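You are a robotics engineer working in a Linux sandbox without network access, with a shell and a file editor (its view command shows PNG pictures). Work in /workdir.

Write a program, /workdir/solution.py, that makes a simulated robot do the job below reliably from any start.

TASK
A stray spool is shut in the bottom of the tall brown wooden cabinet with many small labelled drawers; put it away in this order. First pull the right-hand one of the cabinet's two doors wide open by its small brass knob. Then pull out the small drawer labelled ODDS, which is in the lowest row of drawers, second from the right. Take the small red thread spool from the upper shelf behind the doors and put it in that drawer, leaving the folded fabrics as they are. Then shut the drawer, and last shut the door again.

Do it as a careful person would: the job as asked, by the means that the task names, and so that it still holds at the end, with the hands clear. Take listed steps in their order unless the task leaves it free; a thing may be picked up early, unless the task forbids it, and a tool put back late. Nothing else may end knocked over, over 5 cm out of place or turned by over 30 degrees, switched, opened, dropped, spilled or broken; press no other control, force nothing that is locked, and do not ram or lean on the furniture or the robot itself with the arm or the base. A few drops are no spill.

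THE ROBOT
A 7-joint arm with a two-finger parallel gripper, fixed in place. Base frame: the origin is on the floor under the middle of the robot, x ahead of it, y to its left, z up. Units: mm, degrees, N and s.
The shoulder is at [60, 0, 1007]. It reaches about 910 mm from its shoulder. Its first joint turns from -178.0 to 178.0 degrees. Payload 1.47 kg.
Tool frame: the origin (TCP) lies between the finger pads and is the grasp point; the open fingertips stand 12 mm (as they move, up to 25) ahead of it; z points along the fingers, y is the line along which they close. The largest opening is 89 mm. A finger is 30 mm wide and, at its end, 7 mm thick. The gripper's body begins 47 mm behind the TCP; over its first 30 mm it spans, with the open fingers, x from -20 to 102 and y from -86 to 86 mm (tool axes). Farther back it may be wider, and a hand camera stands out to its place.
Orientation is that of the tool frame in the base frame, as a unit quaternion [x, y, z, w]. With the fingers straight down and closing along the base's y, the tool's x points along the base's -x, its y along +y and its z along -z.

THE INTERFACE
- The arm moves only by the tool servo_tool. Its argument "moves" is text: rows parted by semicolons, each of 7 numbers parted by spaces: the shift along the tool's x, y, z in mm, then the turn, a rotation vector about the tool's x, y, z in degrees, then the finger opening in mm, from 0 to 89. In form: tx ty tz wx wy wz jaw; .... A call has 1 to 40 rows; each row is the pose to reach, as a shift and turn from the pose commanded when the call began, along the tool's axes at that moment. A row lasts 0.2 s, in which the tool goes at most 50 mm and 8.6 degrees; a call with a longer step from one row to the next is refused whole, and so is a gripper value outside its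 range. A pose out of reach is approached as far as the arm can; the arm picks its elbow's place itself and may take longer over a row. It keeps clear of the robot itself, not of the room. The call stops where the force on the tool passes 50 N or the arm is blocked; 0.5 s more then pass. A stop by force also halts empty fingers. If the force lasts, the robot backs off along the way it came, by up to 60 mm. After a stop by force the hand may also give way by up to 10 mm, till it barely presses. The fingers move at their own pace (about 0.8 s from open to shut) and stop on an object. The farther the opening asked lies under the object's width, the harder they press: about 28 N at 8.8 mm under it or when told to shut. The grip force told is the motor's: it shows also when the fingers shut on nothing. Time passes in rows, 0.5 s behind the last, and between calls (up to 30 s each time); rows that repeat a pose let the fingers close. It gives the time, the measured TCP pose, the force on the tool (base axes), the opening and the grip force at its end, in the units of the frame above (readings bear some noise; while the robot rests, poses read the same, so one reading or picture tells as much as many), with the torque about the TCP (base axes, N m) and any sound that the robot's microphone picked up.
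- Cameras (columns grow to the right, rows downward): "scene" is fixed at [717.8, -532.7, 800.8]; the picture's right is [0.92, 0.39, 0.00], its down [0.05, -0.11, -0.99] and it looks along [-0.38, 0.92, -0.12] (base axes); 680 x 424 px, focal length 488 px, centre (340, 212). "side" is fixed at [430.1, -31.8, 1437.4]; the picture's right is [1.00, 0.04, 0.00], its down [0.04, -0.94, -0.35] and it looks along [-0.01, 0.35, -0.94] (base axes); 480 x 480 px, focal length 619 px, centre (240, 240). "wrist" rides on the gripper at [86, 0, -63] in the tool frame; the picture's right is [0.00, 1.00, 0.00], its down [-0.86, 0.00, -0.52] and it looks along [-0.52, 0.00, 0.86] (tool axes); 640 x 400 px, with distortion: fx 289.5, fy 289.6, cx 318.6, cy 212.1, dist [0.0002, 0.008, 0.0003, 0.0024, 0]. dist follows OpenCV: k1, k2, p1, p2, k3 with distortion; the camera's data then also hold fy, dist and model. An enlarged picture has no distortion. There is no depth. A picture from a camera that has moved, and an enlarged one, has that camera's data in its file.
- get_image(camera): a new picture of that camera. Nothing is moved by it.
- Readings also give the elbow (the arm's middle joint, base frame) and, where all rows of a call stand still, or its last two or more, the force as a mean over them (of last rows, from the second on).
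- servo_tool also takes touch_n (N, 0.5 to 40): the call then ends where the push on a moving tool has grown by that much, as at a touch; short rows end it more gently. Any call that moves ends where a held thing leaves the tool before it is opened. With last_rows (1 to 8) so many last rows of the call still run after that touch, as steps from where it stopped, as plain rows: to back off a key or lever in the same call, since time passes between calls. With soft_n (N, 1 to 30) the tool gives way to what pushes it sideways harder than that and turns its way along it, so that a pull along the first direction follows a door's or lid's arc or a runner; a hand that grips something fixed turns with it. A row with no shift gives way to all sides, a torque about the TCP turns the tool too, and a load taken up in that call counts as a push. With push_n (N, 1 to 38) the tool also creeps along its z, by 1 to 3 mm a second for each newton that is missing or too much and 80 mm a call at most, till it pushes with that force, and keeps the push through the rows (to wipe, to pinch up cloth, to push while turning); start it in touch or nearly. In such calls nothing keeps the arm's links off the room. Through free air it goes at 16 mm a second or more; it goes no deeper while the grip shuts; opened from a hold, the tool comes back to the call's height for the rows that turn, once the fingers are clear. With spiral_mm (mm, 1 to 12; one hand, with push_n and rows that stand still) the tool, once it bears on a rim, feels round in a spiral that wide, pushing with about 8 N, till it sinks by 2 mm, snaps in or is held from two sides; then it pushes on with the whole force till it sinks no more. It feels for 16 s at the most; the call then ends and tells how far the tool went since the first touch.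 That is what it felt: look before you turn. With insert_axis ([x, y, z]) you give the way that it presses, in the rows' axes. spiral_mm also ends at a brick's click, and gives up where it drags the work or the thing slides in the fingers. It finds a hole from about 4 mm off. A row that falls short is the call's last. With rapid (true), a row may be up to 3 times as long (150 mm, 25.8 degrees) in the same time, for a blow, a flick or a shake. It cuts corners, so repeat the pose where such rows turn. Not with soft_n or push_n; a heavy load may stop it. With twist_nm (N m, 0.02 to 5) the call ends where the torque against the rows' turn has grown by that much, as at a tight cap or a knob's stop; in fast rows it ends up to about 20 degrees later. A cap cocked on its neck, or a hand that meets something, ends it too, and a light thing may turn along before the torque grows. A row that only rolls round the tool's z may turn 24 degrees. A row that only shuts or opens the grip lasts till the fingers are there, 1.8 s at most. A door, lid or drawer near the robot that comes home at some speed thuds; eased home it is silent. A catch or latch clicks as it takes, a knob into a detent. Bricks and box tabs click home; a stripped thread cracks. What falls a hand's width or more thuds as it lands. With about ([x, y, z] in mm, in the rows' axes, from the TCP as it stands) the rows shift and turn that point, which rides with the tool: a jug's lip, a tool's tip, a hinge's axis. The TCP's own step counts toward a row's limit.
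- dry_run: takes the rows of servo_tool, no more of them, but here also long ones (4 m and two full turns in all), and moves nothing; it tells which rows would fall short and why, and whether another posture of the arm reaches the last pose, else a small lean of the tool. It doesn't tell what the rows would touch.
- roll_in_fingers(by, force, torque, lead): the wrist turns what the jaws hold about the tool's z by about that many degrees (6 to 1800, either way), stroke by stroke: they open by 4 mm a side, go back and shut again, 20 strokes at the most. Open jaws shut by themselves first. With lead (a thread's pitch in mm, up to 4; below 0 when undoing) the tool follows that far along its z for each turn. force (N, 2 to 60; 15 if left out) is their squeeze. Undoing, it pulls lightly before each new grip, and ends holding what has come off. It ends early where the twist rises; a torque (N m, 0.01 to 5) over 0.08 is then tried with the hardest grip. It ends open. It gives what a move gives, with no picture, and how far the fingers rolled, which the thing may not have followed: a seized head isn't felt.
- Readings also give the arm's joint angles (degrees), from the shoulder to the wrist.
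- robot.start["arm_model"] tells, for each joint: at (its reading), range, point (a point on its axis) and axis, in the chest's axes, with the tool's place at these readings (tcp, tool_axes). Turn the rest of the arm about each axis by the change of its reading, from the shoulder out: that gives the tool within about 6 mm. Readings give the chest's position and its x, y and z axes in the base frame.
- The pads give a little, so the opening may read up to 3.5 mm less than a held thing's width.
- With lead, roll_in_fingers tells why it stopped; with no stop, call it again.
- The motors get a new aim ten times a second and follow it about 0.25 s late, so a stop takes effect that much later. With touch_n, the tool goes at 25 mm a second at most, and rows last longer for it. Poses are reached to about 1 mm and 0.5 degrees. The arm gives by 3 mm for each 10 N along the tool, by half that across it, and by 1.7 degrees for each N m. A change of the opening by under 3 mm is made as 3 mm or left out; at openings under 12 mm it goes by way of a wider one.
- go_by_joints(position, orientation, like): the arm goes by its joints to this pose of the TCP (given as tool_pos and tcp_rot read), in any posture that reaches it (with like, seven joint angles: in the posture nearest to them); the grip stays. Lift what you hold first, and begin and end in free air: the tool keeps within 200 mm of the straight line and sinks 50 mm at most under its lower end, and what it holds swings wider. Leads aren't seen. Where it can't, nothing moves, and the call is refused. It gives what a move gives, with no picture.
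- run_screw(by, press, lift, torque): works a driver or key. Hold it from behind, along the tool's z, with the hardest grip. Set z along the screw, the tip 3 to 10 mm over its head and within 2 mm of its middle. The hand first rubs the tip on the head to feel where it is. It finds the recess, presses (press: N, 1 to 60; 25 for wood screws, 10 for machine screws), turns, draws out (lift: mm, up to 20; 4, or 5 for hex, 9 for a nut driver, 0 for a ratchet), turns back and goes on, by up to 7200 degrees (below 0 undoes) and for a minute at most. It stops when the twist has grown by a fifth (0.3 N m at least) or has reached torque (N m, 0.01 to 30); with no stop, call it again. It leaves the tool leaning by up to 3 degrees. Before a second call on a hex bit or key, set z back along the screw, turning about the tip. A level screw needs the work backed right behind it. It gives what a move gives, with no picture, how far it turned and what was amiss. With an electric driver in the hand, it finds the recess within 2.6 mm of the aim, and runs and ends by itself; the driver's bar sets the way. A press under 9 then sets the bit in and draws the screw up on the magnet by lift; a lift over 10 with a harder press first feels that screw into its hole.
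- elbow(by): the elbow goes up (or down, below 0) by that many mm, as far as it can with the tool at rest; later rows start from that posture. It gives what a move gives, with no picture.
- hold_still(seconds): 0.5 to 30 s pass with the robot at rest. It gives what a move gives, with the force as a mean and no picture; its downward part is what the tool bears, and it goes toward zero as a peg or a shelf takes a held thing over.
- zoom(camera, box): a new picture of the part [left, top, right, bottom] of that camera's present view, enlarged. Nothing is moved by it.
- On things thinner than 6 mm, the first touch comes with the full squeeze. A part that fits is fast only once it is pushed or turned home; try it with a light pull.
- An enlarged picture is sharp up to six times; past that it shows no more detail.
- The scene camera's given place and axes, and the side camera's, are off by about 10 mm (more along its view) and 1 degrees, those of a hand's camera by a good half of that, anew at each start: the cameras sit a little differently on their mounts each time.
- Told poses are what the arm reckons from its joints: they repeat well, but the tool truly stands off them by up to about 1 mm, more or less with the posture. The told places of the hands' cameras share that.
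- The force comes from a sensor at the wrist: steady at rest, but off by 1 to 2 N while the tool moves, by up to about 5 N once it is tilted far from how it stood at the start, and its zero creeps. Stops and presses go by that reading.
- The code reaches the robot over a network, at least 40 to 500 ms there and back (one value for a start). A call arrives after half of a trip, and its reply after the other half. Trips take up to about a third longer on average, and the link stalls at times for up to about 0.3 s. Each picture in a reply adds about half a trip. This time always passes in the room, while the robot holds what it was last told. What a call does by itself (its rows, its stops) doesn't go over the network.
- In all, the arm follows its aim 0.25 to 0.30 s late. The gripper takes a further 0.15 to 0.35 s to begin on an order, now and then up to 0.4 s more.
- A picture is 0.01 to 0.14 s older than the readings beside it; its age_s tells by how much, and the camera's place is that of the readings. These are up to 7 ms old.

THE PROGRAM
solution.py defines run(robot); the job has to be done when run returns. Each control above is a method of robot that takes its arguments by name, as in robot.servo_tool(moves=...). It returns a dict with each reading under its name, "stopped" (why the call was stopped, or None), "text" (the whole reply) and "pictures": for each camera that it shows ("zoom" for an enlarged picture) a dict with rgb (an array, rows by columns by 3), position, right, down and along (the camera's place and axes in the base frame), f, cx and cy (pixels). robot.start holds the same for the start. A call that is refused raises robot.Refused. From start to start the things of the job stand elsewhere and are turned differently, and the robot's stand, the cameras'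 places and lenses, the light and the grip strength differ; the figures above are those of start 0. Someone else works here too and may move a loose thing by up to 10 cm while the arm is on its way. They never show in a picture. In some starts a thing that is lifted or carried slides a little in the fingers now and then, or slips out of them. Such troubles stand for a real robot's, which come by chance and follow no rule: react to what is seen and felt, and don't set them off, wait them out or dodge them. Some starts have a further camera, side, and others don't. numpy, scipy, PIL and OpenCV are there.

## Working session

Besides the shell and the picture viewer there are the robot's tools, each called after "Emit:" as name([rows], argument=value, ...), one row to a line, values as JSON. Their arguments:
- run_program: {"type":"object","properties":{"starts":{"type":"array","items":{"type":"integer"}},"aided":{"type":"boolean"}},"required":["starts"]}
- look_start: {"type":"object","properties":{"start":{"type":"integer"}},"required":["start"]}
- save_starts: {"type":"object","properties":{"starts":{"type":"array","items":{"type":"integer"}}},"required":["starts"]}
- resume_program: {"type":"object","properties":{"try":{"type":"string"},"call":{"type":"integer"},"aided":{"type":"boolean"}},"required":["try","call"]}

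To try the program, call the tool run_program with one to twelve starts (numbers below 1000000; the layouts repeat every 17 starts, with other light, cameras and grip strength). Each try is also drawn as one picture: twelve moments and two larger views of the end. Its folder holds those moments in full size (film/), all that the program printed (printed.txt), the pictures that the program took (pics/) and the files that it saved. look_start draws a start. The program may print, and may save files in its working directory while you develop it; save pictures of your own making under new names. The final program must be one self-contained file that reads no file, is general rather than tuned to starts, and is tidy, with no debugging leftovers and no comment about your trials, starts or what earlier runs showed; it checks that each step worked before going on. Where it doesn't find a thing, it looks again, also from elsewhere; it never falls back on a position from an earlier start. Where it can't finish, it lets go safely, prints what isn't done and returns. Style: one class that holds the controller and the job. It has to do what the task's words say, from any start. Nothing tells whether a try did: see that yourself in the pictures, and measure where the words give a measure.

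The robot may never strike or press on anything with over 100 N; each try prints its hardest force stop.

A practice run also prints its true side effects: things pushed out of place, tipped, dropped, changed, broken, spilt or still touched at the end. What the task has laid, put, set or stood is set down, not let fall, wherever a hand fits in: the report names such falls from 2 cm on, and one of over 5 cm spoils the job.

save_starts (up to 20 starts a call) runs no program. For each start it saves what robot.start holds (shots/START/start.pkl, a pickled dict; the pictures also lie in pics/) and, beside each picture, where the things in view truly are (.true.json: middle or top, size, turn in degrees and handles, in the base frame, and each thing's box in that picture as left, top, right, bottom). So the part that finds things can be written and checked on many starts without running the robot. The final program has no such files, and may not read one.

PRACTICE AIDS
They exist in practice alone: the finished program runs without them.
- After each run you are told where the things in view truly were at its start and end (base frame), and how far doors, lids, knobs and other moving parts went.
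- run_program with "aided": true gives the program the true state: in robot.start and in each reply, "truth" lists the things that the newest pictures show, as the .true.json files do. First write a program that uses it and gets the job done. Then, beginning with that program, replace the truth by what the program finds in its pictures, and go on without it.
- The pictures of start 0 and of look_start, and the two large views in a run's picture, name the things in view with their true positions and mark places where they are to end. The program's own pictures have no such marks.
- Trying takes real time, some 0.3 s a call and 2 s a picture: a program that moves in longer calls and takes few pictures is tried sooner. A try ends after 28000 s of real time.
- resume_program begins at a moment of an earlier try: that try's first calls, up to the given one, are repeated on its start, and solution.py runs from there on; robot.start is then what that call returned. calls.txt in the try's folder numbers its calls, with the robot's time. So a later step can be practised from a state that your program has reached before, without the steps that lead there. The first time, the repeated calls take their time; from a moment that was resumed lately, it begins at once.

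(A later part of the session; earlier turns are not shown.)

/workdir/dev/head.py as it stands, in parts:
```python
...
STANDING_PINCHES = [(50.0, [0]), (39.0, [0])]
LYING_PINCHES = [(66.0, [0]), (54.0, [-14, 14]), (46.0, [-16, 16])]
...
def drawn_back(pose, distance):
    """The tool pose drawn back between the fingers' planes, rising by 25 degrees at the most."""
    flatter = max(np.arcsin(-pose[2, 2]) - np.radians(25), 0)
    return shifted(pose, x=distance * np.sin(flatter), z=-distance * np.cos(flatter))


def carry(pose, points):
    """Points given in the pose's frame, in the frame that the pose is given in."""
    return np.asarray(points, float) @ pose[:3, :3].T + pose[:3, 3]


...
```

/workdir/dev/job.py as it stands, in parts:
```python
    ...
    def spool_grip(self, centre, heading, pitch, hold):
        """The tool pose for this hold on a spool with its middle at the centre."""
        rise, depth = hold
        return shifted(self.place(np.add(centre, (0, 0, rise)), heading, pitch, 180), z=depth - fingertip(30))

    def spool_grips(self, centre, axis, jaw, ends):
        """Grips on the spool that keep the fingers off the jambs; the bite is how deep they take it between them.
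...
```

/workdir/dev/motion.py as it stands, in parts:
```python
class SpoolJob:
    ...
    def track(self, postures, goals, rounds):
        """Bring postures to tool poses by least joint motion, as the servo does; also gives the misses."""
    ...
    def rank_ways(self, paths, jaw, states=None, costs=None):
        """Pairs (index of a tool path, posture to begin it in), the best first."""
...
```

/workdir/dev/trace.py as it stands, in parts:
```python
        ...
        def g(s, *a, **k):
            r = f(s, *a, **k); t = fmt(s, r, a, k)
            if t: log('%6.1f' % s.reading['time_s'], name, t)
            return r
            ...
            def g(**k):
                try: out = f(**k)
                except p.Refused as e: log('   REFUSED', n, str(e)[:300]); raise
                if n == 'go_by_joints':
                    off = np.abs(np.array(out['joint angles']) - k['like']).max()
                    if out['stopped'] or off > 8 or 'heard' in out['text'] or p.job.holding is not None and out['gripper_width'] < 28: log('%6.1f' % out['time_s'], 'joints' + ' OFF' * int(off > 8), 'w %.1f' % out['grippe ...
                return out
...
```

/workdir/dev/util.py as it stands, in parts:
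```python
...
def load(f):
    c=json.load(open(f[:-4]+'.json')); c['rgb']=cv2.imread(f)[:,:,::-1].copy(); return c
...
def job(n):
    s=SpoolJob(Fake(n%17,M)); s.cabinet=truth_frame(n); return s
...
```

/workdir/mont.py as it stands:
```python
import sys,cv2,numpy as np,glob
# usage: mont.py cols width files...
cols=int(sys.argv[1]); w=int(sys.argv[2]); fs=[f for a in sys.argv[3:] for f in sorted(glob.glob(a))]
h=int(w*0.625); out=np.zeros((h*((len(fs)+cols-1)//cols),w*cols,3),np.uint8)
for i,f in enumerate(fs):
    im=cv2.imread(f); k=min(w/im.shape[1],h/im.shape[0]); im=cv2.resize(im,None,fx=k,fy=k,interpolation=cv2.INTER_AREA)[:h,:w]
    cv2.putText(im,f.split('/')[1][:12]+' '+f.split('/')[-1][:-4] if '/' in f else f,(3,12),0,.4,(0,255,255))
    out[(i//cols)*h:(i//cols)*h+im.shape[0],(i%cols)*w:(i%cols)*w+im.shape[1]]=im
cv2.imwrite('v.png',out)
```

```bash
cd /workdir && cat dev/sight.py; cat dev/trace.py
```

```text
    # ---------------------------------------------------------------- seeing

    def picture(self, camera="wrist"):
        return self.view_of(self.robot.get_image(camera=camera)["pictures"][camera], camera == "wrist")

    def view_of(self, picture, on_hand):
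        """A picture freed of distortion, with its lens matrix and the camera's told pose."""
        fx, fy = picture["f"], picture.get("fy", picture["f"])
        lens = np.array([[fx, 0, picture["cx"]], [0, fy, picture["cy"]], [0, 0, 1]])
        rgb = np.asarray(picture["rgb"], np.float32)
        if picture.get("dist") is not None:
            distortion = np.array(picture["dist"], float)
            maps = cv2.initUndistortRectifyMap(lens, distortion, None, lens, rgb.shape[1::-1], cv2.CV_32FC1)
            rgb = cv2.remap(rgb, *maps, cv2.INTER_LINEAR, borderMode=cv2.BORDER_REPLICATE)
        axes = Rotation.from_matrix(np.array([picture["right"], picture["down"], picture["along"]]).T).as_matrix()
        return {"rgb": rgb, "lens": lens, "told": pose_of(picture["position"], axes), "on_hand": on_hand}

    def eye(self, view, cabinet=None, mount=None):
        """The camera's pose in the cabinet frame, with the hand camera's mounting error taken out."""
        cabinet = self.cabinet if cabinet is None else cabinet
        mount = (self.mount if mount is None else mount) * view["on_hand"]
        error = pose_of(mount[:3], Rotation.from_rotvec(mount[3:], degrees=True).as_matrix())
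        return np.linalg.inv(cabinet) @ view["told"] @ error

    def pixels(self, view, points, eye=None):
        """Where points of the cabinet frame show; those behind the camera fall far outside."""
        local = carry(np.linalg.inv(self.eye(view) if eye is None else eye), points) @ view["lens"].T
        return np.where(local[..., 2:] > 10, local[..., :2] / np.maximum(local[..., 2:], 10), -1e4)

    def sample(self, view, image, points):
        """The image's values at points of the cabinet frame, NaN outside the picture."""
        spots = self.pixels(view, points).reshape(-1, 2)
        values = map_coordinates(image, spots.T[::-1], order=1, cval=np.nan)
        return values.reshape(np.shape(points)[:-1])

    def label_spots(self, view):
        """Pixels at the middles of pale patches that have brown wood all round them."""
        rgb = cv2.GaussianBlur(view["rgb"], (0, 0), 0.7) + 4
        wood = ((rgb[..., 0] > 1.45 * rgb[..., 2]) & (rgb[..., 0] > 1.15 * rgb[..., 1])).astype(np.float32)
        blue = np.log(rgb[..., 2] + 6)
        ground = cv2.GaussianBlur(blue * wood, (0, 0), 12) / (cv2.GaussianBlur(wood, (0, 0), 12) + 1e-4)
        found, pale = outlines(blue > ground + 0.6, 3)
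        spots = []
        for outline in found:
            hull = cv2.convexHull(outline)
            moments = cv2.moments(hull)
            if not 35 < moments["m00"] < 9000:
                continue
            patch = cv2.fillConvexPoly(np.zeros_like(pale), hull, 1)
            rim = cv2.dilate(patch, np.ones((9, 9), np.uint8)) > cv2.dilate(patch, np.ones((5, 5), np.uint8))
            red, _, blue_mean = rgb[patch > 0].mean(axis=0)
            if wood[rim].mean() > 0.6 and pale[patch > 0].mean() > 0.55 and blue_mean > 0.55 * red:
                spots.append((moments["m10"] / moments["m00"], moments["m01"] / moments["m00"]))
        return np.array(spots).reshape(-1, 2)

    def match_grid(self, view):
        """Fit the grid of labels to one picture; gives a score and the cabinet's pose."""
        spots = self.label_spots(view)
        if len(spots) < 5:
            return 0.0, None
        height, width = view["rgb"].shape[:2]
        marks = np.ones((height, width), np.uint8)
        marks[tuple(np.round(spots).astype(int).T[::-1])] = 0
        distance = cv2.distanceTransform(marks, cv2.DIST_L2, 3)
        camera, focal = view["told"], view["lens"][0, 0]

        def shown(guesses):
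            x, y, z, yaw = (guesses[:, i, None] for i in range(4))
            points = np.stack([x + LABELS[:, 0] * np.cos(np.radians(yaw)), y + LABELS[:, 0] * np.sin(np.radians(yaw)),
                               z + LABELS[:, 2]], axis=-1)
            return self.pixels(view, points, camera), np.linalg.norm(points - camera[:3, 3], axis=-1) / focal

        def score(guesses, slack):
            places, scale = shown(guesses)
            inside = ((places > 8) & (places < (width - 8, height - 8))).all(axis=-1)
            column, row = np.clip(np.round(places), 0, (width - 1, height - 1)).astype(int).transpose(2, 0, 1)
            hits = np.exp(-(distance[row, column] * scale / slack) ** 2)
            return ((1.4 * hits - 0.4) * inside).sum(axis=1)

        guesses = []
        for spot in spots[np.argsort(np.linalg.norm(spots - np.median(spots, axis=0), axis=1))[:6]]:
            ray = camera[:3, :3] @ np.linalg.solve(view["lens"], (*spot, 1))
            ray /= np.linalg.norm(ray)
            facing = np.degrees(np.arctan2(ray[1], ray[0])) - 90
            reach, yaw, u = (grid.ravel() for grid in np.meshgrid(
                np.geomspace(200, 2000, 70), facing + np.arange(-78, 79, 3), COLUMNS))
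            point = camera[:3, 3] + reach[:, None] * ray
            lift = point[:, 2] - ROWS[np.abs(point[:, 2, None] - ROWS).argmin(axis=1)]
            guesses.append(np.c_[point[:, 0] - u * np.cos(np.radians(yaw)), point[:, 1] - u * np.sin(np.radians(yaw)),
                                 lift, yaw][np.abs(lift) < 55])
        guesses = np.vstack(guesses)
        if not len(guesses):
            return 0.0, None
        fits = []
        for guess in guesses[np.argsort(-score(guesses, 16))[:12]]:
            for slack in (22, 12):
                places, scale = shown(guess[None])
                apart = np.linalg.norm(places[0][:, None] - spots, axis=2)
                used = apart.min(axis=1) * scale[0] < slack
                seen = spots[apart.argmin(axis=1)][used]
                if len(seen) >= 4:
                    guess = least_squares(lambda g: np.r_[(shown(g[None])[0][0][used] - seen).ravel(), g[2] / 20],
                                          guess, loss="soft_l1", max_nfev=20).x
            fits.append(guess)
        scores = score(np.array(fits), 8) - (np.array(fits)[:, 2] / 30) ** 2
        x, y, _, yaw = fits[scores.argmax()]
        return scores.max(), pose_of((x, y, 0), turn_z(yaw))

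    def label_middles(self, view):
        """Pairs (label's middle in the cabinet frame, its pixel) for the labels that show whole."""
        blue = np.log(view["rgb"][..., 2] + 10)
        across, up = np.arange(-70, 70.1, 0.5), np.arange(-38, 38.1, 0.5)
        grid = np.stack(np.broadcast_arrays(across[None], 0.0, up[:, None]), axis=-1)
        pairs = []
        for label in LABELS:
            patch = self.sample(view, blue, label + grid)
            if np.isfinite(patch).mean() < 0.5:
                continue
            wood, paper = np.nanpercentile(patch, (40, 95))
            if paper <= wood + 0.5:
                continue
            for outline in outlines(patch > (wood + paper) / 2, 7)[0]:
                left, low, wide, high = cv2.boundingRect(outline)
                if (np.abs(np.array([wide, high]) / 4 - LABEL_HALF) > (4, 4)).any() or min(left, low) < 8:
                    continue
                around = patch[low - 8:low + high + 8, left - 8:left + wide + 8]
                if around.shape != (high + 16, wide + 16) or np.isnan(around).any():
                    continue
                edges_u = across[left - 8] + 0.5 * band_edges(np.percentile(around[10:-10], 70, axis=0))
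                edges_z = up[low - 8] + 0.5 * band_edges(np.percentile(around[:, 10:-10], 70, axis=1))
                if (np.abs(np.r_[np.diff(edges_u), np.diff(edges_z)] / 2 - LABEL_HALF) < (3, 2.5)).all():
                    pairs.append((label, self.pixels(view, label + (edges_u.mean(), 0, edges_z.mean()))))
        return pairs

    def fit_cabinet(self, views):
        """Refine the cabinet's pose and the hand camera's mounting; gives the count of labels and their scatter."""
        found = [(view, np.array([p[0] for p in pairs]), np.array([p[1] for p in pairs]))
                 for view in views for pairs in [self.label_middles(view)] if pairs]
        if not found:
            return 0, np.inf

        def moved(values):
            return self.cabinet @ pose_of((values[0], values[1], 0), turn_z(values[2]))

        def misses(values):
            seen = [(self.pixels(view, labels, self.eye(view, moved(values), values[3:])) - spots).ravel() / 0.5
                    for view, labels, spots in found]
            return np.concatenate(seen + [values[:3] / (60, 60, 8), values[3:] / (3, 3, 4, 0.5, 0.5, 0.5)])

        fit = least_squares(misses, np.r_[0, 0, 0, self.mount], loss="soft_l1")
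        self.cabinet, self.mount = moved(fit.x), fit.x[3:]
        return sum(len(labels) for _, labels, _ in found), 0.5 * np.sqrt(np.mean(fit.fun[:-9] ** 2))

    def brass_score(self, view, centres):
        """How much more like brass a knob-sized disc at each centre is than its surroundings."""
        red, green, blue = cv2.GaussianBlur(view["rgb"], (0, 0), 1).transpose(2, 0, 1)
        brass = (green - blue - 0.7 * (red - green)) / (red + green + blue + 40)
        sight = unit(centres - self.eye(view)[:3, 3])
        side = unit(np.cross(sight, (0, 0, 1)))
        angles = np.radians(np.arange(0, 360, 20))[:, None]
        circle = np.cos(angles) * side[:, None] + np.sin(angles) * np.cross(sight, side)[:, None]
        disc, ring = (sum(self.sample(view, brass, centres[:, None] + radius * circle).mean(axis=1) for radius in radii)
                      / len(radii) for radii in ((4, 6.5, 8.5), (13.5, 16)))
        return np.nan_to_num(disc - ring)

    def knob(self, part, state):
        """The middle of the door's or the drawer's knob, and the heading that faces it."""
        if part == "door":
            return HINGE + turn_z(state) @ (DOOR_KNOB - HINGE), state
        return DRAWER_KNOB - (0, state, 0), 0.0

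    def knob_state(self, view, part):
        """How far open the door or the drawer is, told by its knob; None if the knob doesn't show."""
        states = np.linspace(0, TRAVEL[part], 401)
        scores = self.brass_score(view, np.array([self.knob(part, state)[0] for state in states]))
        if scores.max() < 0.03:
            return None
        return states[np.argmax(scores - 0.004 * np.minimum(np.abs(states - self.state[part]) / TOLERANCE[part], 2))]

    def spool_score(self, views, centres, axes):
        """How well red thread between two pale flanges fits the views at each of these places, up to 1."""
        total = np.zeros(len(centres))
        centres, axes = centres[:, None], axes[:, None]
        for view in views:
            if "red" not in view:
                view["red"], view["pale"] = spool_colours(view["rgb"])
            toward = unit(self.eye(view)[:3, 3] - centres)
            facing = (toward * axes).sum(axis=2, keepdims=True)
            front = unit(toward - facing * axes)
            side = np.cross(axes, front)
            near_end = np.where(facing < 0, -axes, axes)

            def mean_on(colour, radius, angles, heights):
                angle, height = np.array(list(product(np.radians(angles), heights))).T[:, :, None]
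                points = centres + radius * (np.cos(angle) * front + np.sin(angle) * side) + height * near_end
                return np.nan_to_num(self.sample(view, view[colour], points)).mean(axis=1)

            thread = mean_on("red", 14.3, (-65, -30, 0, 30, 65), (-13.8, -7, 0, 7, 15))
            rims = mean_on("pale", SPOOL_RADIUS, (-55, -25, 0, 25, 55), (-18.5, 20))
            face = mean_on("pale", 13.5, range(0, 360, 40), (SPOOL_HALF,))
            beside = mean_on("red", 15.8, (-90, 90), (-12, -4, 4, 12))
            beyond = mean_on("red", 14.3, (-40, 0, 40), (-15.8, 17))
            total += np.sqrt(thread * (rims + face) / 2) - 0.2 * (beside + beyond)
        return total / len(views)

    def find_spool(self, views, low, high, floors):
        """The spool's middle and axis, standing or lying on one of the floors within a range of u and d; or None."""
        places = np.array(list(product(np.arange(low[0], high[0] + 1, 4.0), np.arange(low[1], high[1] + 1, 4.0))))
        poses = [(floor + SPOOL_HALF, None) for floor in floors]
        poses += [(floor + SPOOL_RADIUS, yaw) for floor in floors for yaw in range(0, 180, 15)]
        reddish = cv2.dilate(spool_colours(views[-1]["rgb"])[0], np.ones((25, 25), np.uint8))

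        def scores(guesses, height, lying):
            yaw = np.radians(guesses[:, 2])
            axes = np.c_[np.cos(yaw), np.sin(yaw), 0 * yaw] if lying else np.tile((0.0, 0.0, 1.0), (len(yaw), 1))
            centres = np.c_[guesses[:, :2], np.full(len(yaw), height)]
            return self.spool_score(views, centres, axes), centres, axes

        rough = []
        for height, yaw in poses:
            likely = places[self.sample(views[-1], reddish, np.c_[places, np.full(len(places), height)]) > 0.5]
            if len(likely):
                guesses = np.c_[likely, np.full(len(likely), yaw or 0)]
                fit = scores(guesses, height, yaw is not None)[0]
                rough.append((fit.max() + 0.1 * (yaw is None), guesses[fit.argmax()], height, yaw is not None))
        best, spool = SPOOL_LIKENESS, None
        for _, guess, height, lying in sorted(rough, key=lambda entry: -entry[0])[:4]:
            for step in (2.0, 1.0, 0.4):
                steps = step * np.arange(-3, 4)
                guesses = guess + np.array(list(product(steps, steps, 2 * steps if lying else [0])))
                fit, centres, axes = scores(guesses, height, lying)
                guess = guesses[fit.argmax()]
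            if fit.max() > best:
                best, spool = fit.max(), (centres[fit.argmax()], axes[fit.argmax()])
        return spool



def _trace():
    np.set_printoptions(precision=1, suppress=True, linewidth=220)
    def log(*a): print(*a, file=open('log.txt', 'a'))
    def wrap(name, fmt):
        f = getattr(SpoolJob, name)
        def g(s, *a, **k):
            r = f(s, *a, **k); t = fmt(s, r, a, k)
            if t: log('%6.1f' % s.reading['time_s'], name, t)
            return r
        setattr(SpoolJob, name, g)
    def st(s):
        l = s.reading; inv = np.linalg.inv(s.cabinet); z = inv[:3, :3] @ s.tool()[:3, 2]
        snd = [x for x in l['text'].split('\n') if 'sound' in x or 'short' in x or 'heard' in x]
        return 'pos %s h%.0f p%.0f F %s w %.1f q %s gap %.0f %s %s' % (carry(inv, l['tool_pos']), np.degrees(np.arctan2(-z[0], z[1])), -np.degrees(np.arcsin(np.clip(z[2],-1,1))), s.force() @ s.cabinet[:3, :3], l['gripper_width'], s.posture().round().astype(int).tolist(), s.clearance(s.posture()[None], l['gripper_width'], fingers=False)[0], (l['stopped'] or '')[:60], snd or '')
    wrap('glide', lambda s, r, a, k: st(s))
    wrap('hop', lambda s, r, a, k: None if r else 'FAILED ' + st(s))
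    wrap('route', lambda s, r, a, k: 'NONE' if r is None else None)
    wrap('begin', lambda s, r, a, k: '%s %s fk %.1f' % (r, st(s), np.linalg.norm((s.tool_at(s.posture())[0] - s.tool())[:3, 3])))
    wrap('travel', lambda s, r, a, k: None if r else 'FAILED')
    wrap('match_grid', lambda s, r, a, k: '%.1f' % r[0])
    wrap('fit_cabinet', lambda s, r, a, k: '%d %.2f mount %s cab %s' % (*r, s.mount, np.r_[s.cabinet[:2, 3], np.degrees(np.arctan2(s.cabinet[1, 0], s.cabinet[0, 0]))].round(2).tolist()))
    wrap('knob_state', lambda s, r, a, k: '%s %s score %.3f (believed %.1f)' % (a[1], r, s.brass_score(a[0], s.knob(a[1], r or 0)[0][None])[0], s.state[a[1]]))
    wrap('find_spool', lambda s, r, a, k: 'None' if r is None else '%s %s score %.2f' % (*r, s.spool_score(a[0], r[0][None], r[1][None])[0]))
    wrap('spool_score', lambda s, r, a, k: 'WATCH %.2f at %s' % (r.max(), a[1][r.argmax()] - a[1].mean(axis=0)) if len(r) == 45 and len(a[0]) == 1 and np.ptp(a[1][:, 1]) == 16 else None)
    wrap('carry_up', lambda s, r, a, k: '-> %s' % r)
    glide0 = SpoolJob.glide
    def glide1(s, poses, *a, **k):
        if len(poses) == 3 and s.holding is not None:
            q = s.posture()[None]; low = 99
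            for A, B in zip([s.aim] + poses, poses):
                for P in poses_between(A, B, 12): q = s.track(q, P[None], 5)[0]; low = min(low, s.clearance(q, 40.)[0])
            log('   carry via', [carry(np.linalg.inv(s.cabinet), P[:3, 3]).round().tolist() for P in poses], 'predicted', q[0].round(), 'gap %.0f' % low)
        return glide0(s, poses, *a, **k)
    SpoolJob.glide = glide1
    for n in ('work_knob', 'take_spool', 'set_spool_down', 'search_knob', 'spool_in_drawer', 'survey', 'lead_knob'): wrap(n, lambda s, r, a, k: '-> %s' % (r,))
    init = SpoolJob.__init__
    class Spy:
        def __init__(p, r): p.r = r; p.start = r.start; p.Refused = r.Refused
        def __getattr__(p, n):
            f = getattr(p.r, n)
            def g(**k):
                try: out = f(**k)
                except p.Refused as e: log('   REFUSED', n, str(e)[:300]); raise
                if n == 'go_by_joints':
                    off = np.abs(np.array(out['joint angles']) - k['like']).max()
                    if out['stopped'] or off > 8 or 'heard' in out['text'] or p.job.holding is not None and out['gripper_width'] < 28: log('%6.1f' % out['time_s'], 'joints' + ' OFF' * int(off > 8), 'w %.1f' % out['gripper_width'], carry(np.linalg.inv(p.job.cabinet), out['tool_pos']), 'from', p.job.posture().round().tolist(), 'like', np.round(k['like']).tolist(), 'got', np.round(out['joint angles']).tolist(), (out['stopped'] or '')[:60], [x for x in out['text'].split('\n') if 'heard' in x] or '')
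                return out
            return g
    def spy(s, r): init(s, r); s.robot = Spy(r); s.robot.job = s
    SpoolJob.__init__ = spy
_trace()
```

```bash
cd /workdir && ls runs/029_start226 runs/029_start226/pics | head -120; cat runs/029_start226/calls.txt | tail -90 | cut -c1-150
```

```text
runs/029_start226:
calls.txt
film
film.png
log.txt
pics
printed.txt
solution.py

runs/029_start226/pics:
000_scene.json
000_scene.png
000_side.json
000_side.png
000_wrist.json
000_wrist.png
012_wrist.json
012_wrist.png
018_wrist.json
018_wrist.png
028_wrist.json
028_wrist.png
047_wrist.json
047_wrist.png
063_wrist.json
063_wrist.png
077_wrist.json
077_wrist.png
087_wrist.json
087_wrist.png
093_wrist.json
093_wrist.png
099_wrist.json
099_wrist.png
101_wrist.json
101_wrist.png
104_wrist.json
104_wrist.png
106_wrist.json
106_wrist.png
108_wrist.json
108_wrist.png
111_wrist.json
111_wrist.png
124_wrist.json
124_wrist.png
130_wrist.json
130_wrist.png
132_wrist.json
132_wrist.png
139_wrist.json
139_wrist.png
141_wrist.json
141_wrist.png
144_wrist.json
144_wrist.png
146_wrist.json
146_wrist.png
148_wrist.json
148_wrist.png
151_wrist.json
151_wrist.png
34 48.7 s go_by_joints
35 50.0 s go_by_joints
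36 51.4 s go_by_joints
37 52.7 s go_by_joints
38 53.0 s get_image
39 55.5 s servo_tool
40 57.5 s servo_tool
41 59.5 s servo_tool
42 61.7 s servo_tool
43 63.9 s servo_tool
44 66.1 s servo_tool
45 68.2 s servo_tool
46 70.4 s servo_tool
47 72.6 s servo_tool
48 74.4 s servo_tool
49 76.0 s servo_tool
50 76.2 s get_image
51 78.8 s go_by_joints
52 80.0 s go_by_joints
53 81.3 s go_by_joints
54 82.5 s go_by_joints
55 83.8 s go_by_joints
56 85.0 s go_by_joints
57 87.1 s go_by_joints
58 89.2 s go_by_joints
59 90.4 s go_by_joints
60 91.6 s go_by_joints
61 91.9 s get_image
62 94.4 s servo_tool
63 96.4 s servo_tool
64 98.4 s servo_tool
65 100.6 s servo_tool
66 102.8 s servo_tool
67 104.5 s servo_tool
68 106.1 s servo_tool
69 106.4 s get_image
70 108.5 s go_by_joints
71 109.8 s go_by_joints
72 111.0 s go_by_joints
73 112.2 s go_by_joints
74 112.5 s get_image
75 115.8 s go_by_joints
76 117.0 s go_by_joints
77 118.3 s go_by_joints
78 119.4 s go_by_joints
79 119.7 s get_image
80 121.9 s servo_tool
81 122.1 s get_image
82 123.8 s servo_tool
83 124.1 s get_image
84 125.8 s servo_tool
85 126.1 s get_image
86 127.8 s servo_tool
87 128.0 s get_image
88 129.7 s servo_tool
89 130.0 s get_image
90 132.1 s servo_tool
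91 134.1 s servo_tool
92 136.5 s servo_tool
93 138.3 s servo_tool
94 140.8 s servo_tool
95 142.5 s servo_tool
96 144.4 s go_by_joints
97 145.5 s go_by_joints
98 146.7 s go_by_joints
99 147.9 s go_by_joints
100 148.1 s get_image
101 151.6 s go_by_joints
102 152.7 s go_by_joints
103 153.8 s go_by_joints
104 155.0 s go_by_joints
105 155.3 s get_image
106 157.5 s servo_tool
107 157.8 s get_image
108 159.3 s servo_tool
109 161.3 s go_by_joints
110 162.5 s go_by_joints
111 163.6 s go_by_joints
112 164.8 s go_by_joints
113 165.0 s get_image
114 169.2 s go_by_joints
115 169.5 s get_image
116 173.7 s go_by_joints
117 174.0 s get_image
118 178.0 s go_by_joints
119 178.3 s get_image
120 182.5 s go_by_joints
121 182.7 s get_image
122 186.8 s go_by_joints
123 187.1 s get_image
```

```bash
cd /workdir; ls runs/029_start226/pics | tail -12; python mont.py 2 640 runs/029_start226/pics/{130,132,139}_wrist.png runs/029_start226/pics/124_wrist.png; cat dev/t_map.py dev/t_lie2.py dev/util.py dev/fake.py
```

```text
139_wrist.json
139_wrist.png
141_wrist.json
141_wrist.png
144_wrist.json
144_wrist.png
146_wrist.json
146_wrist.png
148_wrist.json
148_wrist.png
151_wrist.json
151_wrist.png
exec(open('/workdir/dev/util.py').read())
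from multiprocessing import Pool
import os
US=eval(os.environ.get('US','[10,25,40,70]')); DS=eval(os.environ.get('DS','[35,50,65,80]'))
def one(a):
    n,u,d,axis=a
    s=job(n); s.state={'door':96.,'drawer':138.}
    up=bool(axis[2]); centre=np.array([u,d,402. if up else 395.])
    for jaw in (50.,39.) if up else (66.,):
        W=s.spool_grips(centre,np.array(axis),jaw)
        w=W and s.rank_ways([g['path'] for g in W],jaw,costs=[g['cost'] for g in W])
        if w: return '%2.0f'%W[w[0][0]]['bite']+('n' if jaw==39 else ' ')
    return ' . '
if __name__=='__main__':
    axis=eval(sys.argv[1]); out={}
    with Pool(int(sys.argv[2])) as P:
        for n in map(int,sys.argv[3:]):
            r=P.map(one,[(n,u,d,axis) for d in DS for u in US]); out[n]=[''.join(r[i*len(US):(i+1)*len(US)]) for i in range(len(DS))]
    print('   ',' | '.join(('L%d'%n).ljust(3*len(US)) for n in out))
    for i,d in enumerate(DS): print('%3d'%d,' | '.join(out[n][i] for n in out))
exec(open('/workdir/dev/util.py').read())
from multiprocessing import Pool
def one(a):
    n,u,d,b=a
    s=job(n); s.state={'door':96.,'drawer':138.}
    axis=np.array([np.cos(np.radians(b)),np.sin(np.radians(b)),0])
    for jaw,ends in LYING_PINCHES:
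        W=s.spool_grips(np.array([u,d,395.]),axis,jaw,ends)
        w=W and s.rank_ways([g.path for g in W],jaw,costs=[g.cost for g in W])
        if w: g=W[w[0][0]]; return '%s jaw %d h%d p%d %s off %s bite %.0f'%(a,jaw,g.heading,g.pitch,g.hold,g.offset,g.bite)
    return '%s none'%(a,)
if __name__=='__main__':
    with Pool(2) as P: print('\n'.join(P.map(one,[(1,78,73,b) for b in (0,25,47,70,90,115,135,160)]+[(1,120,60,b) for b in (0,45,90,135)]+[(5,120,55,b) for b in (0,45,90,135)])))
import sys,time,glob,json,cv2,numpy as np; sys.path.insert(0,'/workdir/dev'); sys.path.insert(0,'/workdir')
import solution as M
from solution import *
from fake import Fake
np.set_printoptions(precision=1,suppress=True,linewidth=200)
def load(f):
    c=json.load(open(f[:-4]+'.json')); c['rgb']=cv2.imread(f)[:,:,::-1].copy(); return c
def truth_frame(n):
    L={0:(666,50,45),1:(666,50,45),2:(616,50,-45),3:(616,100,45),4:(666,50,45),5:(666,100,45),6:(666,-250,0),7:(616,50,45),8:(666,-50,45),9:(666,-350,0),10:(666,0,45),11:(666,100,45),12:(666,-50,45),13:(616,50,0),14:(666,50,45),15:(666,-50,45),16:(666,50,45)}
    d,u,yaw=L[n%17]; R=turn_z(yaw-90); return pose_of(R@(u,d,0),R)
def job(n):
    s=SpoolJob(Fake(n%17,M)); s.cabinet=truth_frame(n); return s
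def err(T,n):
    E=np.linalg.inv(truth_frame(n))@T; return np.array([*carry(E,(80,0,0))[:2]-(80,0),np.degrees(np.arctan2(E[1,0],E[0,0]))])
"""Kinematic stand-in for the robot, for offline checks of the planner."""
import pickle,json,time,numpy as np
from scipy.spatial.transform import Rotation
class Fake:
    class Refused(Exception): pass
    def __init__(f,n,M):
        f.M=M; f.start=pickle.load(open(f'/workdir/shots/{n}/start.pkl','rb'))
        f.start['truth']=[t for c in f.start['pictures'] for t in json.load(open(f'/workdir/shots/{n}/pics/000_{c}.true.json'))['things']]
        f.k=M.SpoolJob(f); f.q=np.array(f.start['joint angles'],float); f.w=89; f.t=0; f.hops=0
    def rd(f):
        T=f.k.tool_at(f.q)[0]
        return {'time_s':round(f.t,1),'tool_pos':T[:3,3],'tcp_rot':Rotation.from_matrix(T[:3,:3]).as_quat(),'ft_force':[0,0,0],'gripper_width':f.w,'joint angles':[round(float(v),1) for v in f.q],'stopped':None,'text':''}
    def go_by_joints(f,position,orientation,like):
        f.t+=1+np.abs(f.q-like).max()/50; f.hops+=1; f.q=np.array(like); return f.rd()
    def servo_tool(f,moves,**k):
        T=f.k.tool_at(f.q)[0]
        for r in moves.split(';'):
            v=np.array(r.split(),float); f.w=max(v[6],24); f.t+=.2
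            f.q=f.k.track(f.q[None],(T@f.M.pose_of(v[:3],Rotation.from_rotvec(v[3:6],degrees=True).as_matrix()))[None],3)[0][0]
        f.t+=.7; return f.rd()
    def get_image(f,camera): return f.rd()
```

View /workdir/v.png

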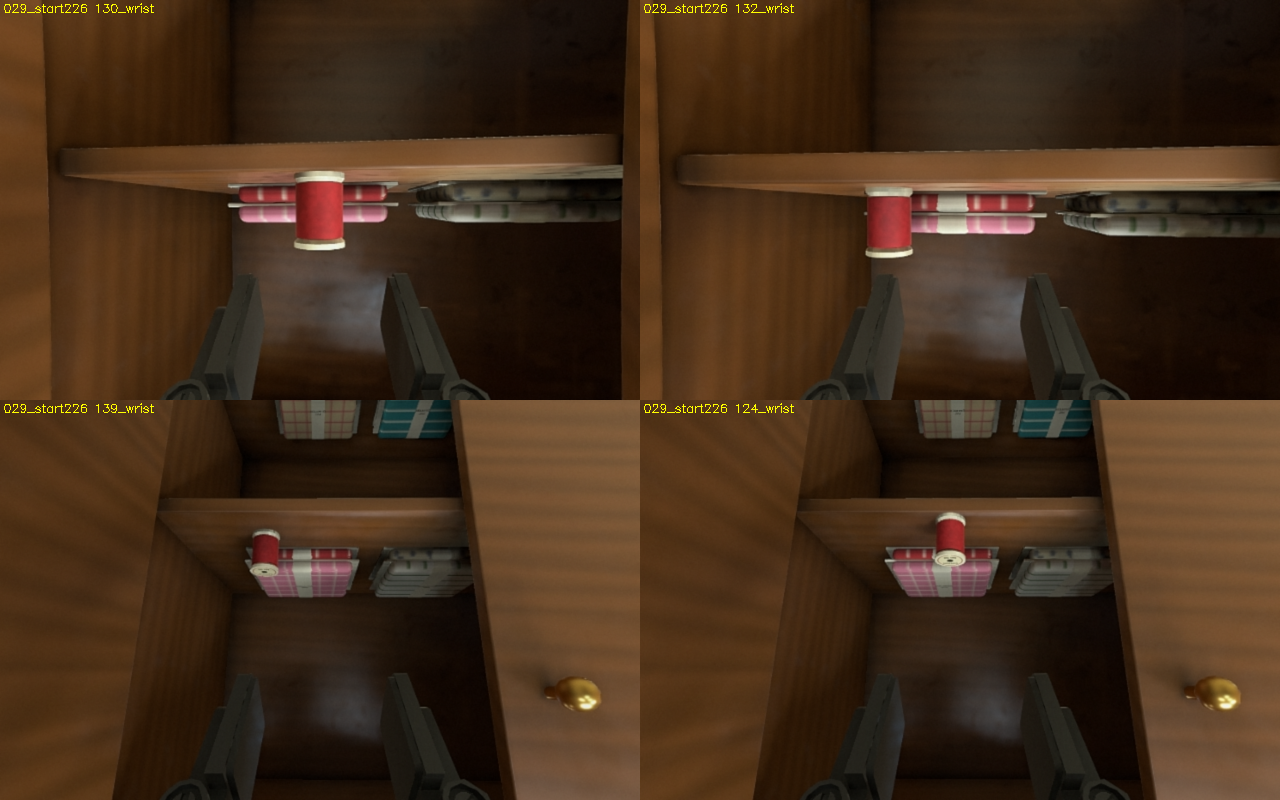

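```bash
cd /workdir && grep -n -B3 -A8 "find_spool" runs/029_start229/log.txt | grep -v "joints OFF" | cut -c1-170 | sed -n 1,40p; grep fit_cabinet runs/029_start229/log.txt | tail -1;  grep fit_cabinet runs/029_start226/log.txt | tail -1; ls runs/029_start229/pics/*wrist.png | tail -16; grep WATCH runs/028*/log.txt
```

```text
40- 110.2 knob_state drawer 138.24 score 0.089 (believed 138.0)
41- 110.2 work_knob -> None
42- 119.3 begin 0 pos [ 135.6 -125.1  565. ] h0 p45 F [-1.4 -0.  -1.6] w 50.4 q [-10, 94, 44, 123, 4, -60, 111] gap 26   fk 1.2
43: 119.3 find_spool [128.6  71.  402. ] [0. 0. 1.] score 0.90
44- 127.8 begin 381 pos [161.7  -0.  455.4] h25 p50 F [-1.3 -0.1 -0.9] w 50.4 q [3, 102, 40, 77, -1, -11, 102] gap 18   fk 0.4
45: 127.8 find_spool [130.  66. 402.] [0. 0. 1.] score 0.83
46: 127.8 find_spool [128.6  70.4 402. ] [0. 0. 1.] score 0.81
47- 130.4 glide pos [154.   15.8 448.3] h25 p50 F [-1.1 -0.1 -1.2] w 50.4 q [7, 105, 41, 70, 0, -9, 102] gap 18  
48- 130.4 spool_score WATCH 0.78 at [ 2. -2.  0.]
49- 132.6 glide pos [150.1  24.6 443.1] h25 p50 F [-1.1 -0.3 -0.9] w 50.4 q [9, 107, 41, 66, 0, -7, 102] gap 21  
50- 132.6 spool_score WATCH 0.78 at [-0. -4.  0.]
51- 134.8 glide pos [145.7  33.5 438.5] h25 p50 F [-1.5 -0.4 -1.4] w 50.4 q [12, 108, 41, 61, 1, -5, 102] gap 25  
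52- 134.8 spool_score WATCH 0.78 at [-0. -4.  0.]
53- 137.0 glide pos [141.8  42.4 434.5] h25 p50 F [-1.3 -0.  -1.4] w 50.4 q [15, 110, 42, 55, 1, -3, 103] gap 29  
54- 137.0 spool_score WATCH 0.67 at [ 4. -4.  0.]
  28.7 fit_cabinet 25 0.47 mount [ 5.3 -0.6 -4.7 -0.   0.1  0.6] cab [436.47, 506.58, -45.3]
  30.5 fit_cabinet 23 0.69 mount [-0.1 -5.9 -0.5 -0.2 -0.2  0.3] cab [541.67, 399.99, -45.37]
runs/029_start229/pics/064_wrist.png
runs/029_start229/pics/077_wrist.png
runs/029_start229/pics/087_wrist.png
runs/029_start229/pics/096_wrist.png
runs/029_start229/pics/102_wrist.png
runs/029_start229/pics/104_wrist.png
runs/029_start229/pics/106_wrist.png
runs/029_start229/pics/109_wrist.png
runs/029_start229/pics/111_wrist.png
runs/029_start229/pics/113_wrist.png
runs/029_start229/pics/129_wrist.png
runs/029_start229/pics/138_wrist.png
runs/029_start229/pics/150_wrist.png
runs/029_start229/pics/161_wrist.png
runs/029_start229/pics/178_wrist.png
runs/029_start229/pics/182_wrist.png
 125.0 spool_score WATCH 0.24 at [-0.  4.  0.]
 141.7 spool_score WATCH 0.92 at [0. 0. 0.]
 143.9 spool_score WATCH 0.93 at [0. 0. 0.]
 146.1 spool_score WATCH 0.91 at [0. 0. 0.]
 148.3 spool_score WATCH 0.91 at [0. 0. 0.]
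 150.8 spool_score WATCH 0.83 at [-2. -2.  0.]
```

```bash
cd /workdir && cat > dev/t_map.py <<'EOF'
exec(open('/workdir/dev/util.py').read())
from multiprocessing import Pool
import os
US=eval(os.environ.get('US','[10,25,40,70]')); DS=eval(os.environ.get('DS','[35,50,65,80]'))
def one(a):
    n,u,d,axis=a
    s=job(n); s.state={'door':96.,'drawer':138.}
    up=bool(axis[2]); centre=np.array([u,d,402. if up else 395.])
    for k,(jaw,ends) in enumerate(STANDING_PINCHES if up else LYING_PINCHES):
        W=s.spool_grips(centre,np.array(axis),jaw,ends)
        w=W and s.rank_ways([g.path for g in W],jaw,costs=[g.cost for g in W])
        if w: return '%2.0f'%W[w[0][0]].bite+' nm'[k]
    return ' . '
if __name__=='__main__':
    axis=eval(sys.argv[1]); out={}
    with Pool(int(sys.argv[2])) as P:
        for n in map(int,sys.argv[3:]):
            r=P.map(one,[(n,u,d,axis) for d in DS for u in US]); out[n]=[''.join(r[i*len(US):(i+1)*len(US)]) for i in range(len(DS))]
    print('   ',' | '.join(('L%d'%n).ljust(3*len(US)) for n in out))
    for i,d in enumerate(DS): print('%3d'%d,' | '.join(out[n][i] for n in out))
EOF
time OMP_NUM_THREADS=1 US='[40,80,120,160,200,240]' DS='[35,50,65,80]' python dev/t_map.py '(0,0,1.)' 2 0 2 3 5 6 7 8 9 10 13
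```

```text
    L0                 | L2                 | L3                 | L5                 | L6                 | L7                 | L8                 | L9                 | L10                | L13               
 35 18 18 18 18 18 12  | 18 22 22 22 18 12  | 19 22 21 22 17 16  | 18 18 18 18 10  .  | 19 22 18 18 22 14  | 19 22 22 22 22 13  | 19 22 22 22 18 12  |  6 10 18 16 18 10  | 19 18 18 22 18 18  | 19 22 17 18 21 13 
 50 18 18 18 18 12  .  | 18 18 22 18 18  5  | 18 18 17 22 18  7  |  8 18 18 10  .  .  | 22 18 18 18 18 14  | 18 18 21 22 18 11  | 18 18 22 18 18 18  |  .  8 13 16 16  5  | 18 18 18 18 18 12  | 22 18 18 18 17 11 
 65  8 15 15 10  .  .  | 15 18 22 22 10  .  | 18 18 17 18 18  6  |  6 12  6  .  .  .  |  6 22 22 12 18  5n | 22 22 22 18 18  6  |  6 18 18 18 18  .  |  .  .  6 15 16  5  | 15 18 18 18 10  .  | 18 22 18 18 18  6 
 80  .  6  6  .  .  .  |  6 18 18 12  .  .  |  6 18 17 12 10  .  |  .  .  .  .  .  .  |  . 12 12 12 18  .  | 18 16 18 18 22  .  |  6n 8 10 12  5  .  |  .  .  .  6  6  .  |  6n 8 10  6  .  .  |  8 18 17 22 22  6n
real	3m52.825s
user	7m5.752s
sys	0m8.101s
```

```bash
cd /workdir && python mont.py 3 520 runs/029_start229/pics/{096,102,104,109,111,113}_wrist.png; python - <<'EOF'
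exec(open('/workdir/dev/util.py').read())
for n in range(17):
    T=[t for c in ('scene','wrist','side') for f in glob.glob(f'shots/{n}/pics/000_{c}.true.json') for t in json.load(open(f))['things']]
    print(n,[t['name'] for t in T if 'spool' in t['name'].lower()][:2], end='; ')
EOF
grep -h find_spool runs/0{19,25,29}_*/log.txt 2>/dev/null | head -0; for d in runs/0{19,29}_*; do echo $d $(( ${d##*start} % 17 )) $(grep -m3 find_spool $d/log.txt | sed 's/.*find_spool//' | tr '\n' ' ' | sed 's/\[0. 0. 1.\]//g'); done
```

```text
0 ['spools drawer', 'spools drawer']; 1 []; 2 []; 3 []; 4 []; 5 []; 6 []; 7 []; 8 []; 9 []; 10 []; 11 []; 12 ['spools drawer', 'spools drawer']; 13 ['spools drawer', 'spools drawer']; 14 []; 15 ['spools drawer', 'spools drawer']; 16 []; runs/019_start100 15 [146.6 56. 402. ] score 0.89 [145.6 56. 402. ] score 0.87 [146.2 56. 402. ] score 0.86
runs/019_start101 16 [124.6 43. 402. ] score 0.94 [125. 41.4 402. ] score 0.91 [125. 42.4 402. ] score 0.90
runs/019_start102 0 [114. 60.4 402. ] score 0.88 [113.6 60.6 402. ] score 0.93 [113.6 60.4 402. ] score 0.90
runs/019_start103 1 [146.6 60.2 402. ] score 0.86 [146. 60. 402.] score 0.89 [146.2 60.2 402. ] score 0.87
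runs/019_start104 2 [111.4 49.4 402. ] score 0.86 [ 19.6 61.2 402. ] score 0.94 [ 20.4 60. 402. ] score 0.88
runs/019_start105 3 [111. 43.6 402. ] score 0.87 [110.4 43.8 402. ] score 0.92 [110.6 43.6 402. ] score 0.89
runs/019_start106 4 [135.4 42. 402. ] score 0.86 [135. 42.6 402. ] score 0.94 [135. 42.2 402. ] score 0.90
runs/019_start107 5 [149.4 60.8 402. ] score 0.87 [148.6 60.8 402. ] score 0.91 [148.8 60.8 402. ] score 0.88
runs/019_start108 6 [129. 43. 402.] score 0.87 [128.4 41. 402. ] score 0.94 [128.6 42. 402. ] score 0.89
runs/019_start109 7 [131. 41. 402.] score 0.88 [130. 40.4 402. ] score 0.90 [130.4 40.6 402. ] score 0.88
runs/019_start110 8 [129.6 73.4 402. ] score 0.89 [129.4 72.2 402. ] score 0.84 [129.6 72.4 402. ] score 0.85
runs/019_start111 9 [130. 41. 402.] score 0.84 [129.6 34.2 402. ] score 0.82 [129.6 41. 402. ] score 0.82
runs/029_start216 12 [129.6 42. 402. ] score 0.91 [130. 43.6 402. ] score 0.93 [129.6 42. 402. ] score 0.91
runs/029_start217 13 [114. 59.6 402. ] score 0.89 [114.4 60.2 402. ] score 0.96 [114.4 60. 402. ] score 0.92
runs/029_start218 14 [142. 59.6 402. ] score 0.87 [141. 60.6 402. ] score 0.92 [141.4 60. 402. ] score 0.88
runs/029_start219 15 [146.4 55.4 402. ] score 0.89 [146.6 53.8 402. ] score 0.88 [146.4 54.8 402. ] score 0.87
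runs/029_start220 16 [123.6 43.4 402. ] score 0.90 [124. 43. 402.] score 0.94 [124. 43.4 402. ] score 0.92
runs/029_start221 0 [116.4 60.4 402. ] score 0.89 [115. 60. 402.] score 0.93 [115.4 60. 402. ] score 0.89
runs/029_start226 5 [147.4 61.4 402. ] score 0.88 [147. 65.8 402. ] score 0.86 [146.8 61.4 402. ] score 0.89
runs/029_start229 8 [128.6 71. 402. ] score 0.90 [130. 66. 402.] score 0.83 [128.6 70.4 402. ] score 0.81
runs/029_start230 9 [130.4 40. 402. ] score 0.88 [131.6 36.8 402. ] score 0.84 [130.8 39.6 402. ] score 0.84
```

View /workdir/v.png

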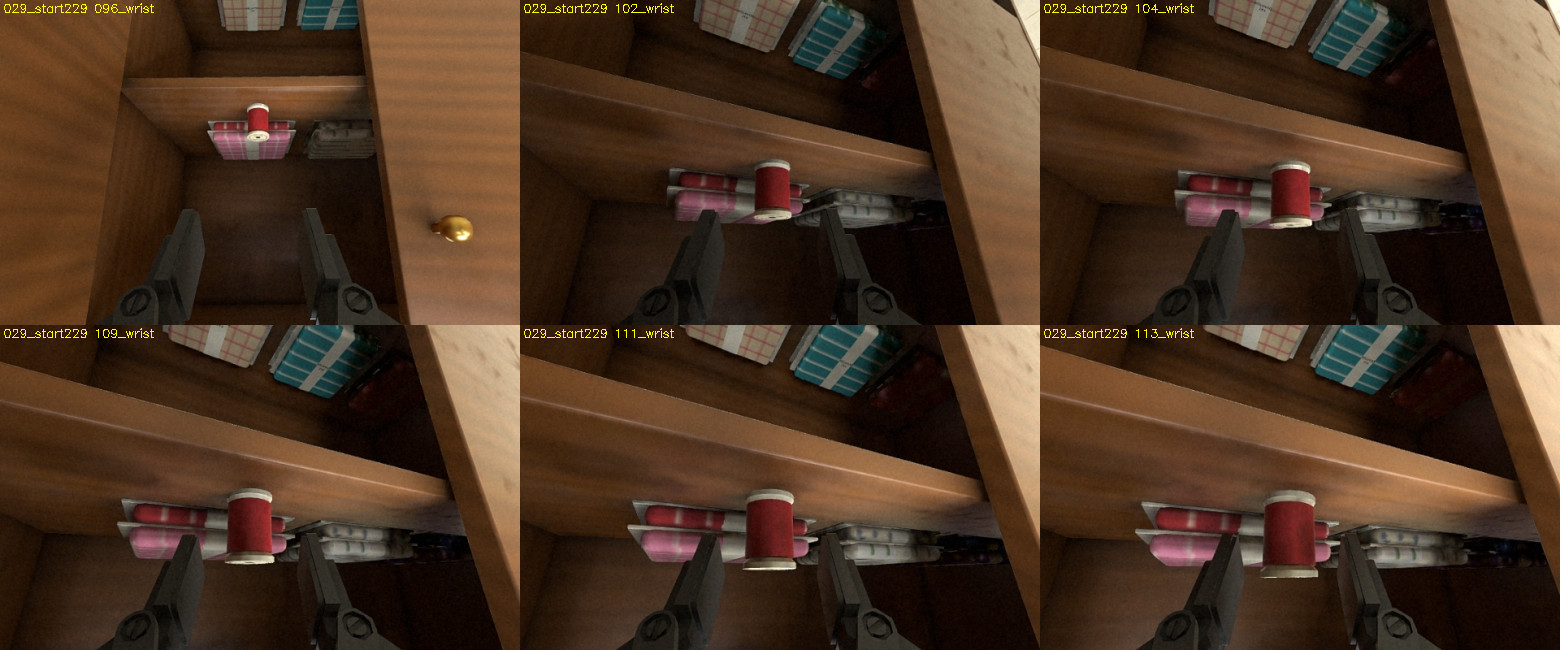

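```bash
cd /workdir && cat > dev/t_far.py <<'EOF'
exec(open('/workdir/dev/util.py').read())
n,u,d=int(sys.argv[1]),float(sys.argv[2]),float(sys.argv[3])
s=job(n); s.state={'door':96.,'drawer':138.}
print(s.limits.tolist())
c=np.array([u,d,402.]); top=carry(s.cabinet,c+(0,0,22)); sh=s.pivots[1]
print('shoulder',sh,'top',top,'dist',np.linalg.norm(top-sh), 'bearing', np.degrees(np.arctan2(*(-(c-carry(np.linalg.inv(s.cabinet),sh))[0],(c-carry(np.linalg.inv(s.cabinet),sh))[1]))))
for pitch in (16,23,30,37,44,50,56,62):
    row=[]
    for heading in (-35,-25,-15,-5,5):
        best=None
        for depth in (2,0,-2,-4,-6,-8,-10,-12,-14):
            # lower/upper corner of the fingertip at the flange
            rise=22-4-12*np.cos(np.radians(pitch))*float(sys.argv[4])
            bite=depth
            hold=(rise,bite-(22-rise)*np.sin(np.radians(pitch)))
            g=s.spool_grip(c,heading,pitch,hold)
            w=s.rank_ways([[drawn_back(g,b) for b in (75,45,20,0)]],50.) if s.track(np.array([[30,110,0,35,160,30,10.]]),g[None],60)[1][0]<1.5 else []
            if w: best=bite; break
        row.append(' . ' if best is None else '%3d'%best)
    print(pitch,' '.join(row),flush=True)
EOF
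time OMP_NUM_THREADS=1 python dev/t_far.py 5 196.6 69.2 1 > /tmp/a.txt & OMP_NUM_THREADS=1 python dev/t_far.py 5 196.6 69.2 0 > /tmp/b.txt; wait; cat /tmp/a.txt /tmp/b.txt
```

```text
[[-175.0, 175.0], [-116.0, 118.0], [-175.0, 175.0], [-3.0, 181.0], [-175.0, 175.0], [-95.0, 178.0], [-175.0, 175.0]]
shoulder [  60.     0.2 1007. ] top [729.6 310.1 424. ] dist 940.366723978083 bearing -20.1635035790449
16  .   .   .   .   . 
23  .   .   .   .   . 
30  .   .   .  -14  . 
37  .   .   .  -14  . 
44  .   .   .   .   . 
50  .   .   .   .  -12
56  .   .   .   .   . 
62  .   .   .   .   . 
[[-175.0, 175.0], [-116.0, 118.0], [-175.0, 175.0], [-3.0, 181.0], [-175.0, 175.0], [-95.0, 178.0], [-175.0, 175.0]]
shoulder [  60.     0.2 1007. ] top [729.6 310.1 424. ] dist 940.366723978083 bearing -20.1635035790449
16  .   .   .   .   . 
23  .  -12 -10  .   . 
30  .   .  -14 -12  . 
37  .   .   .  -14  . 
44  .   .   .   .   . 
50  .   .   .   .  -14
56  .   .   .   .   . 
62  .   .   .   .   . 
real	0m17.906s
user	0m17.154s
sys	0m0.603s
```

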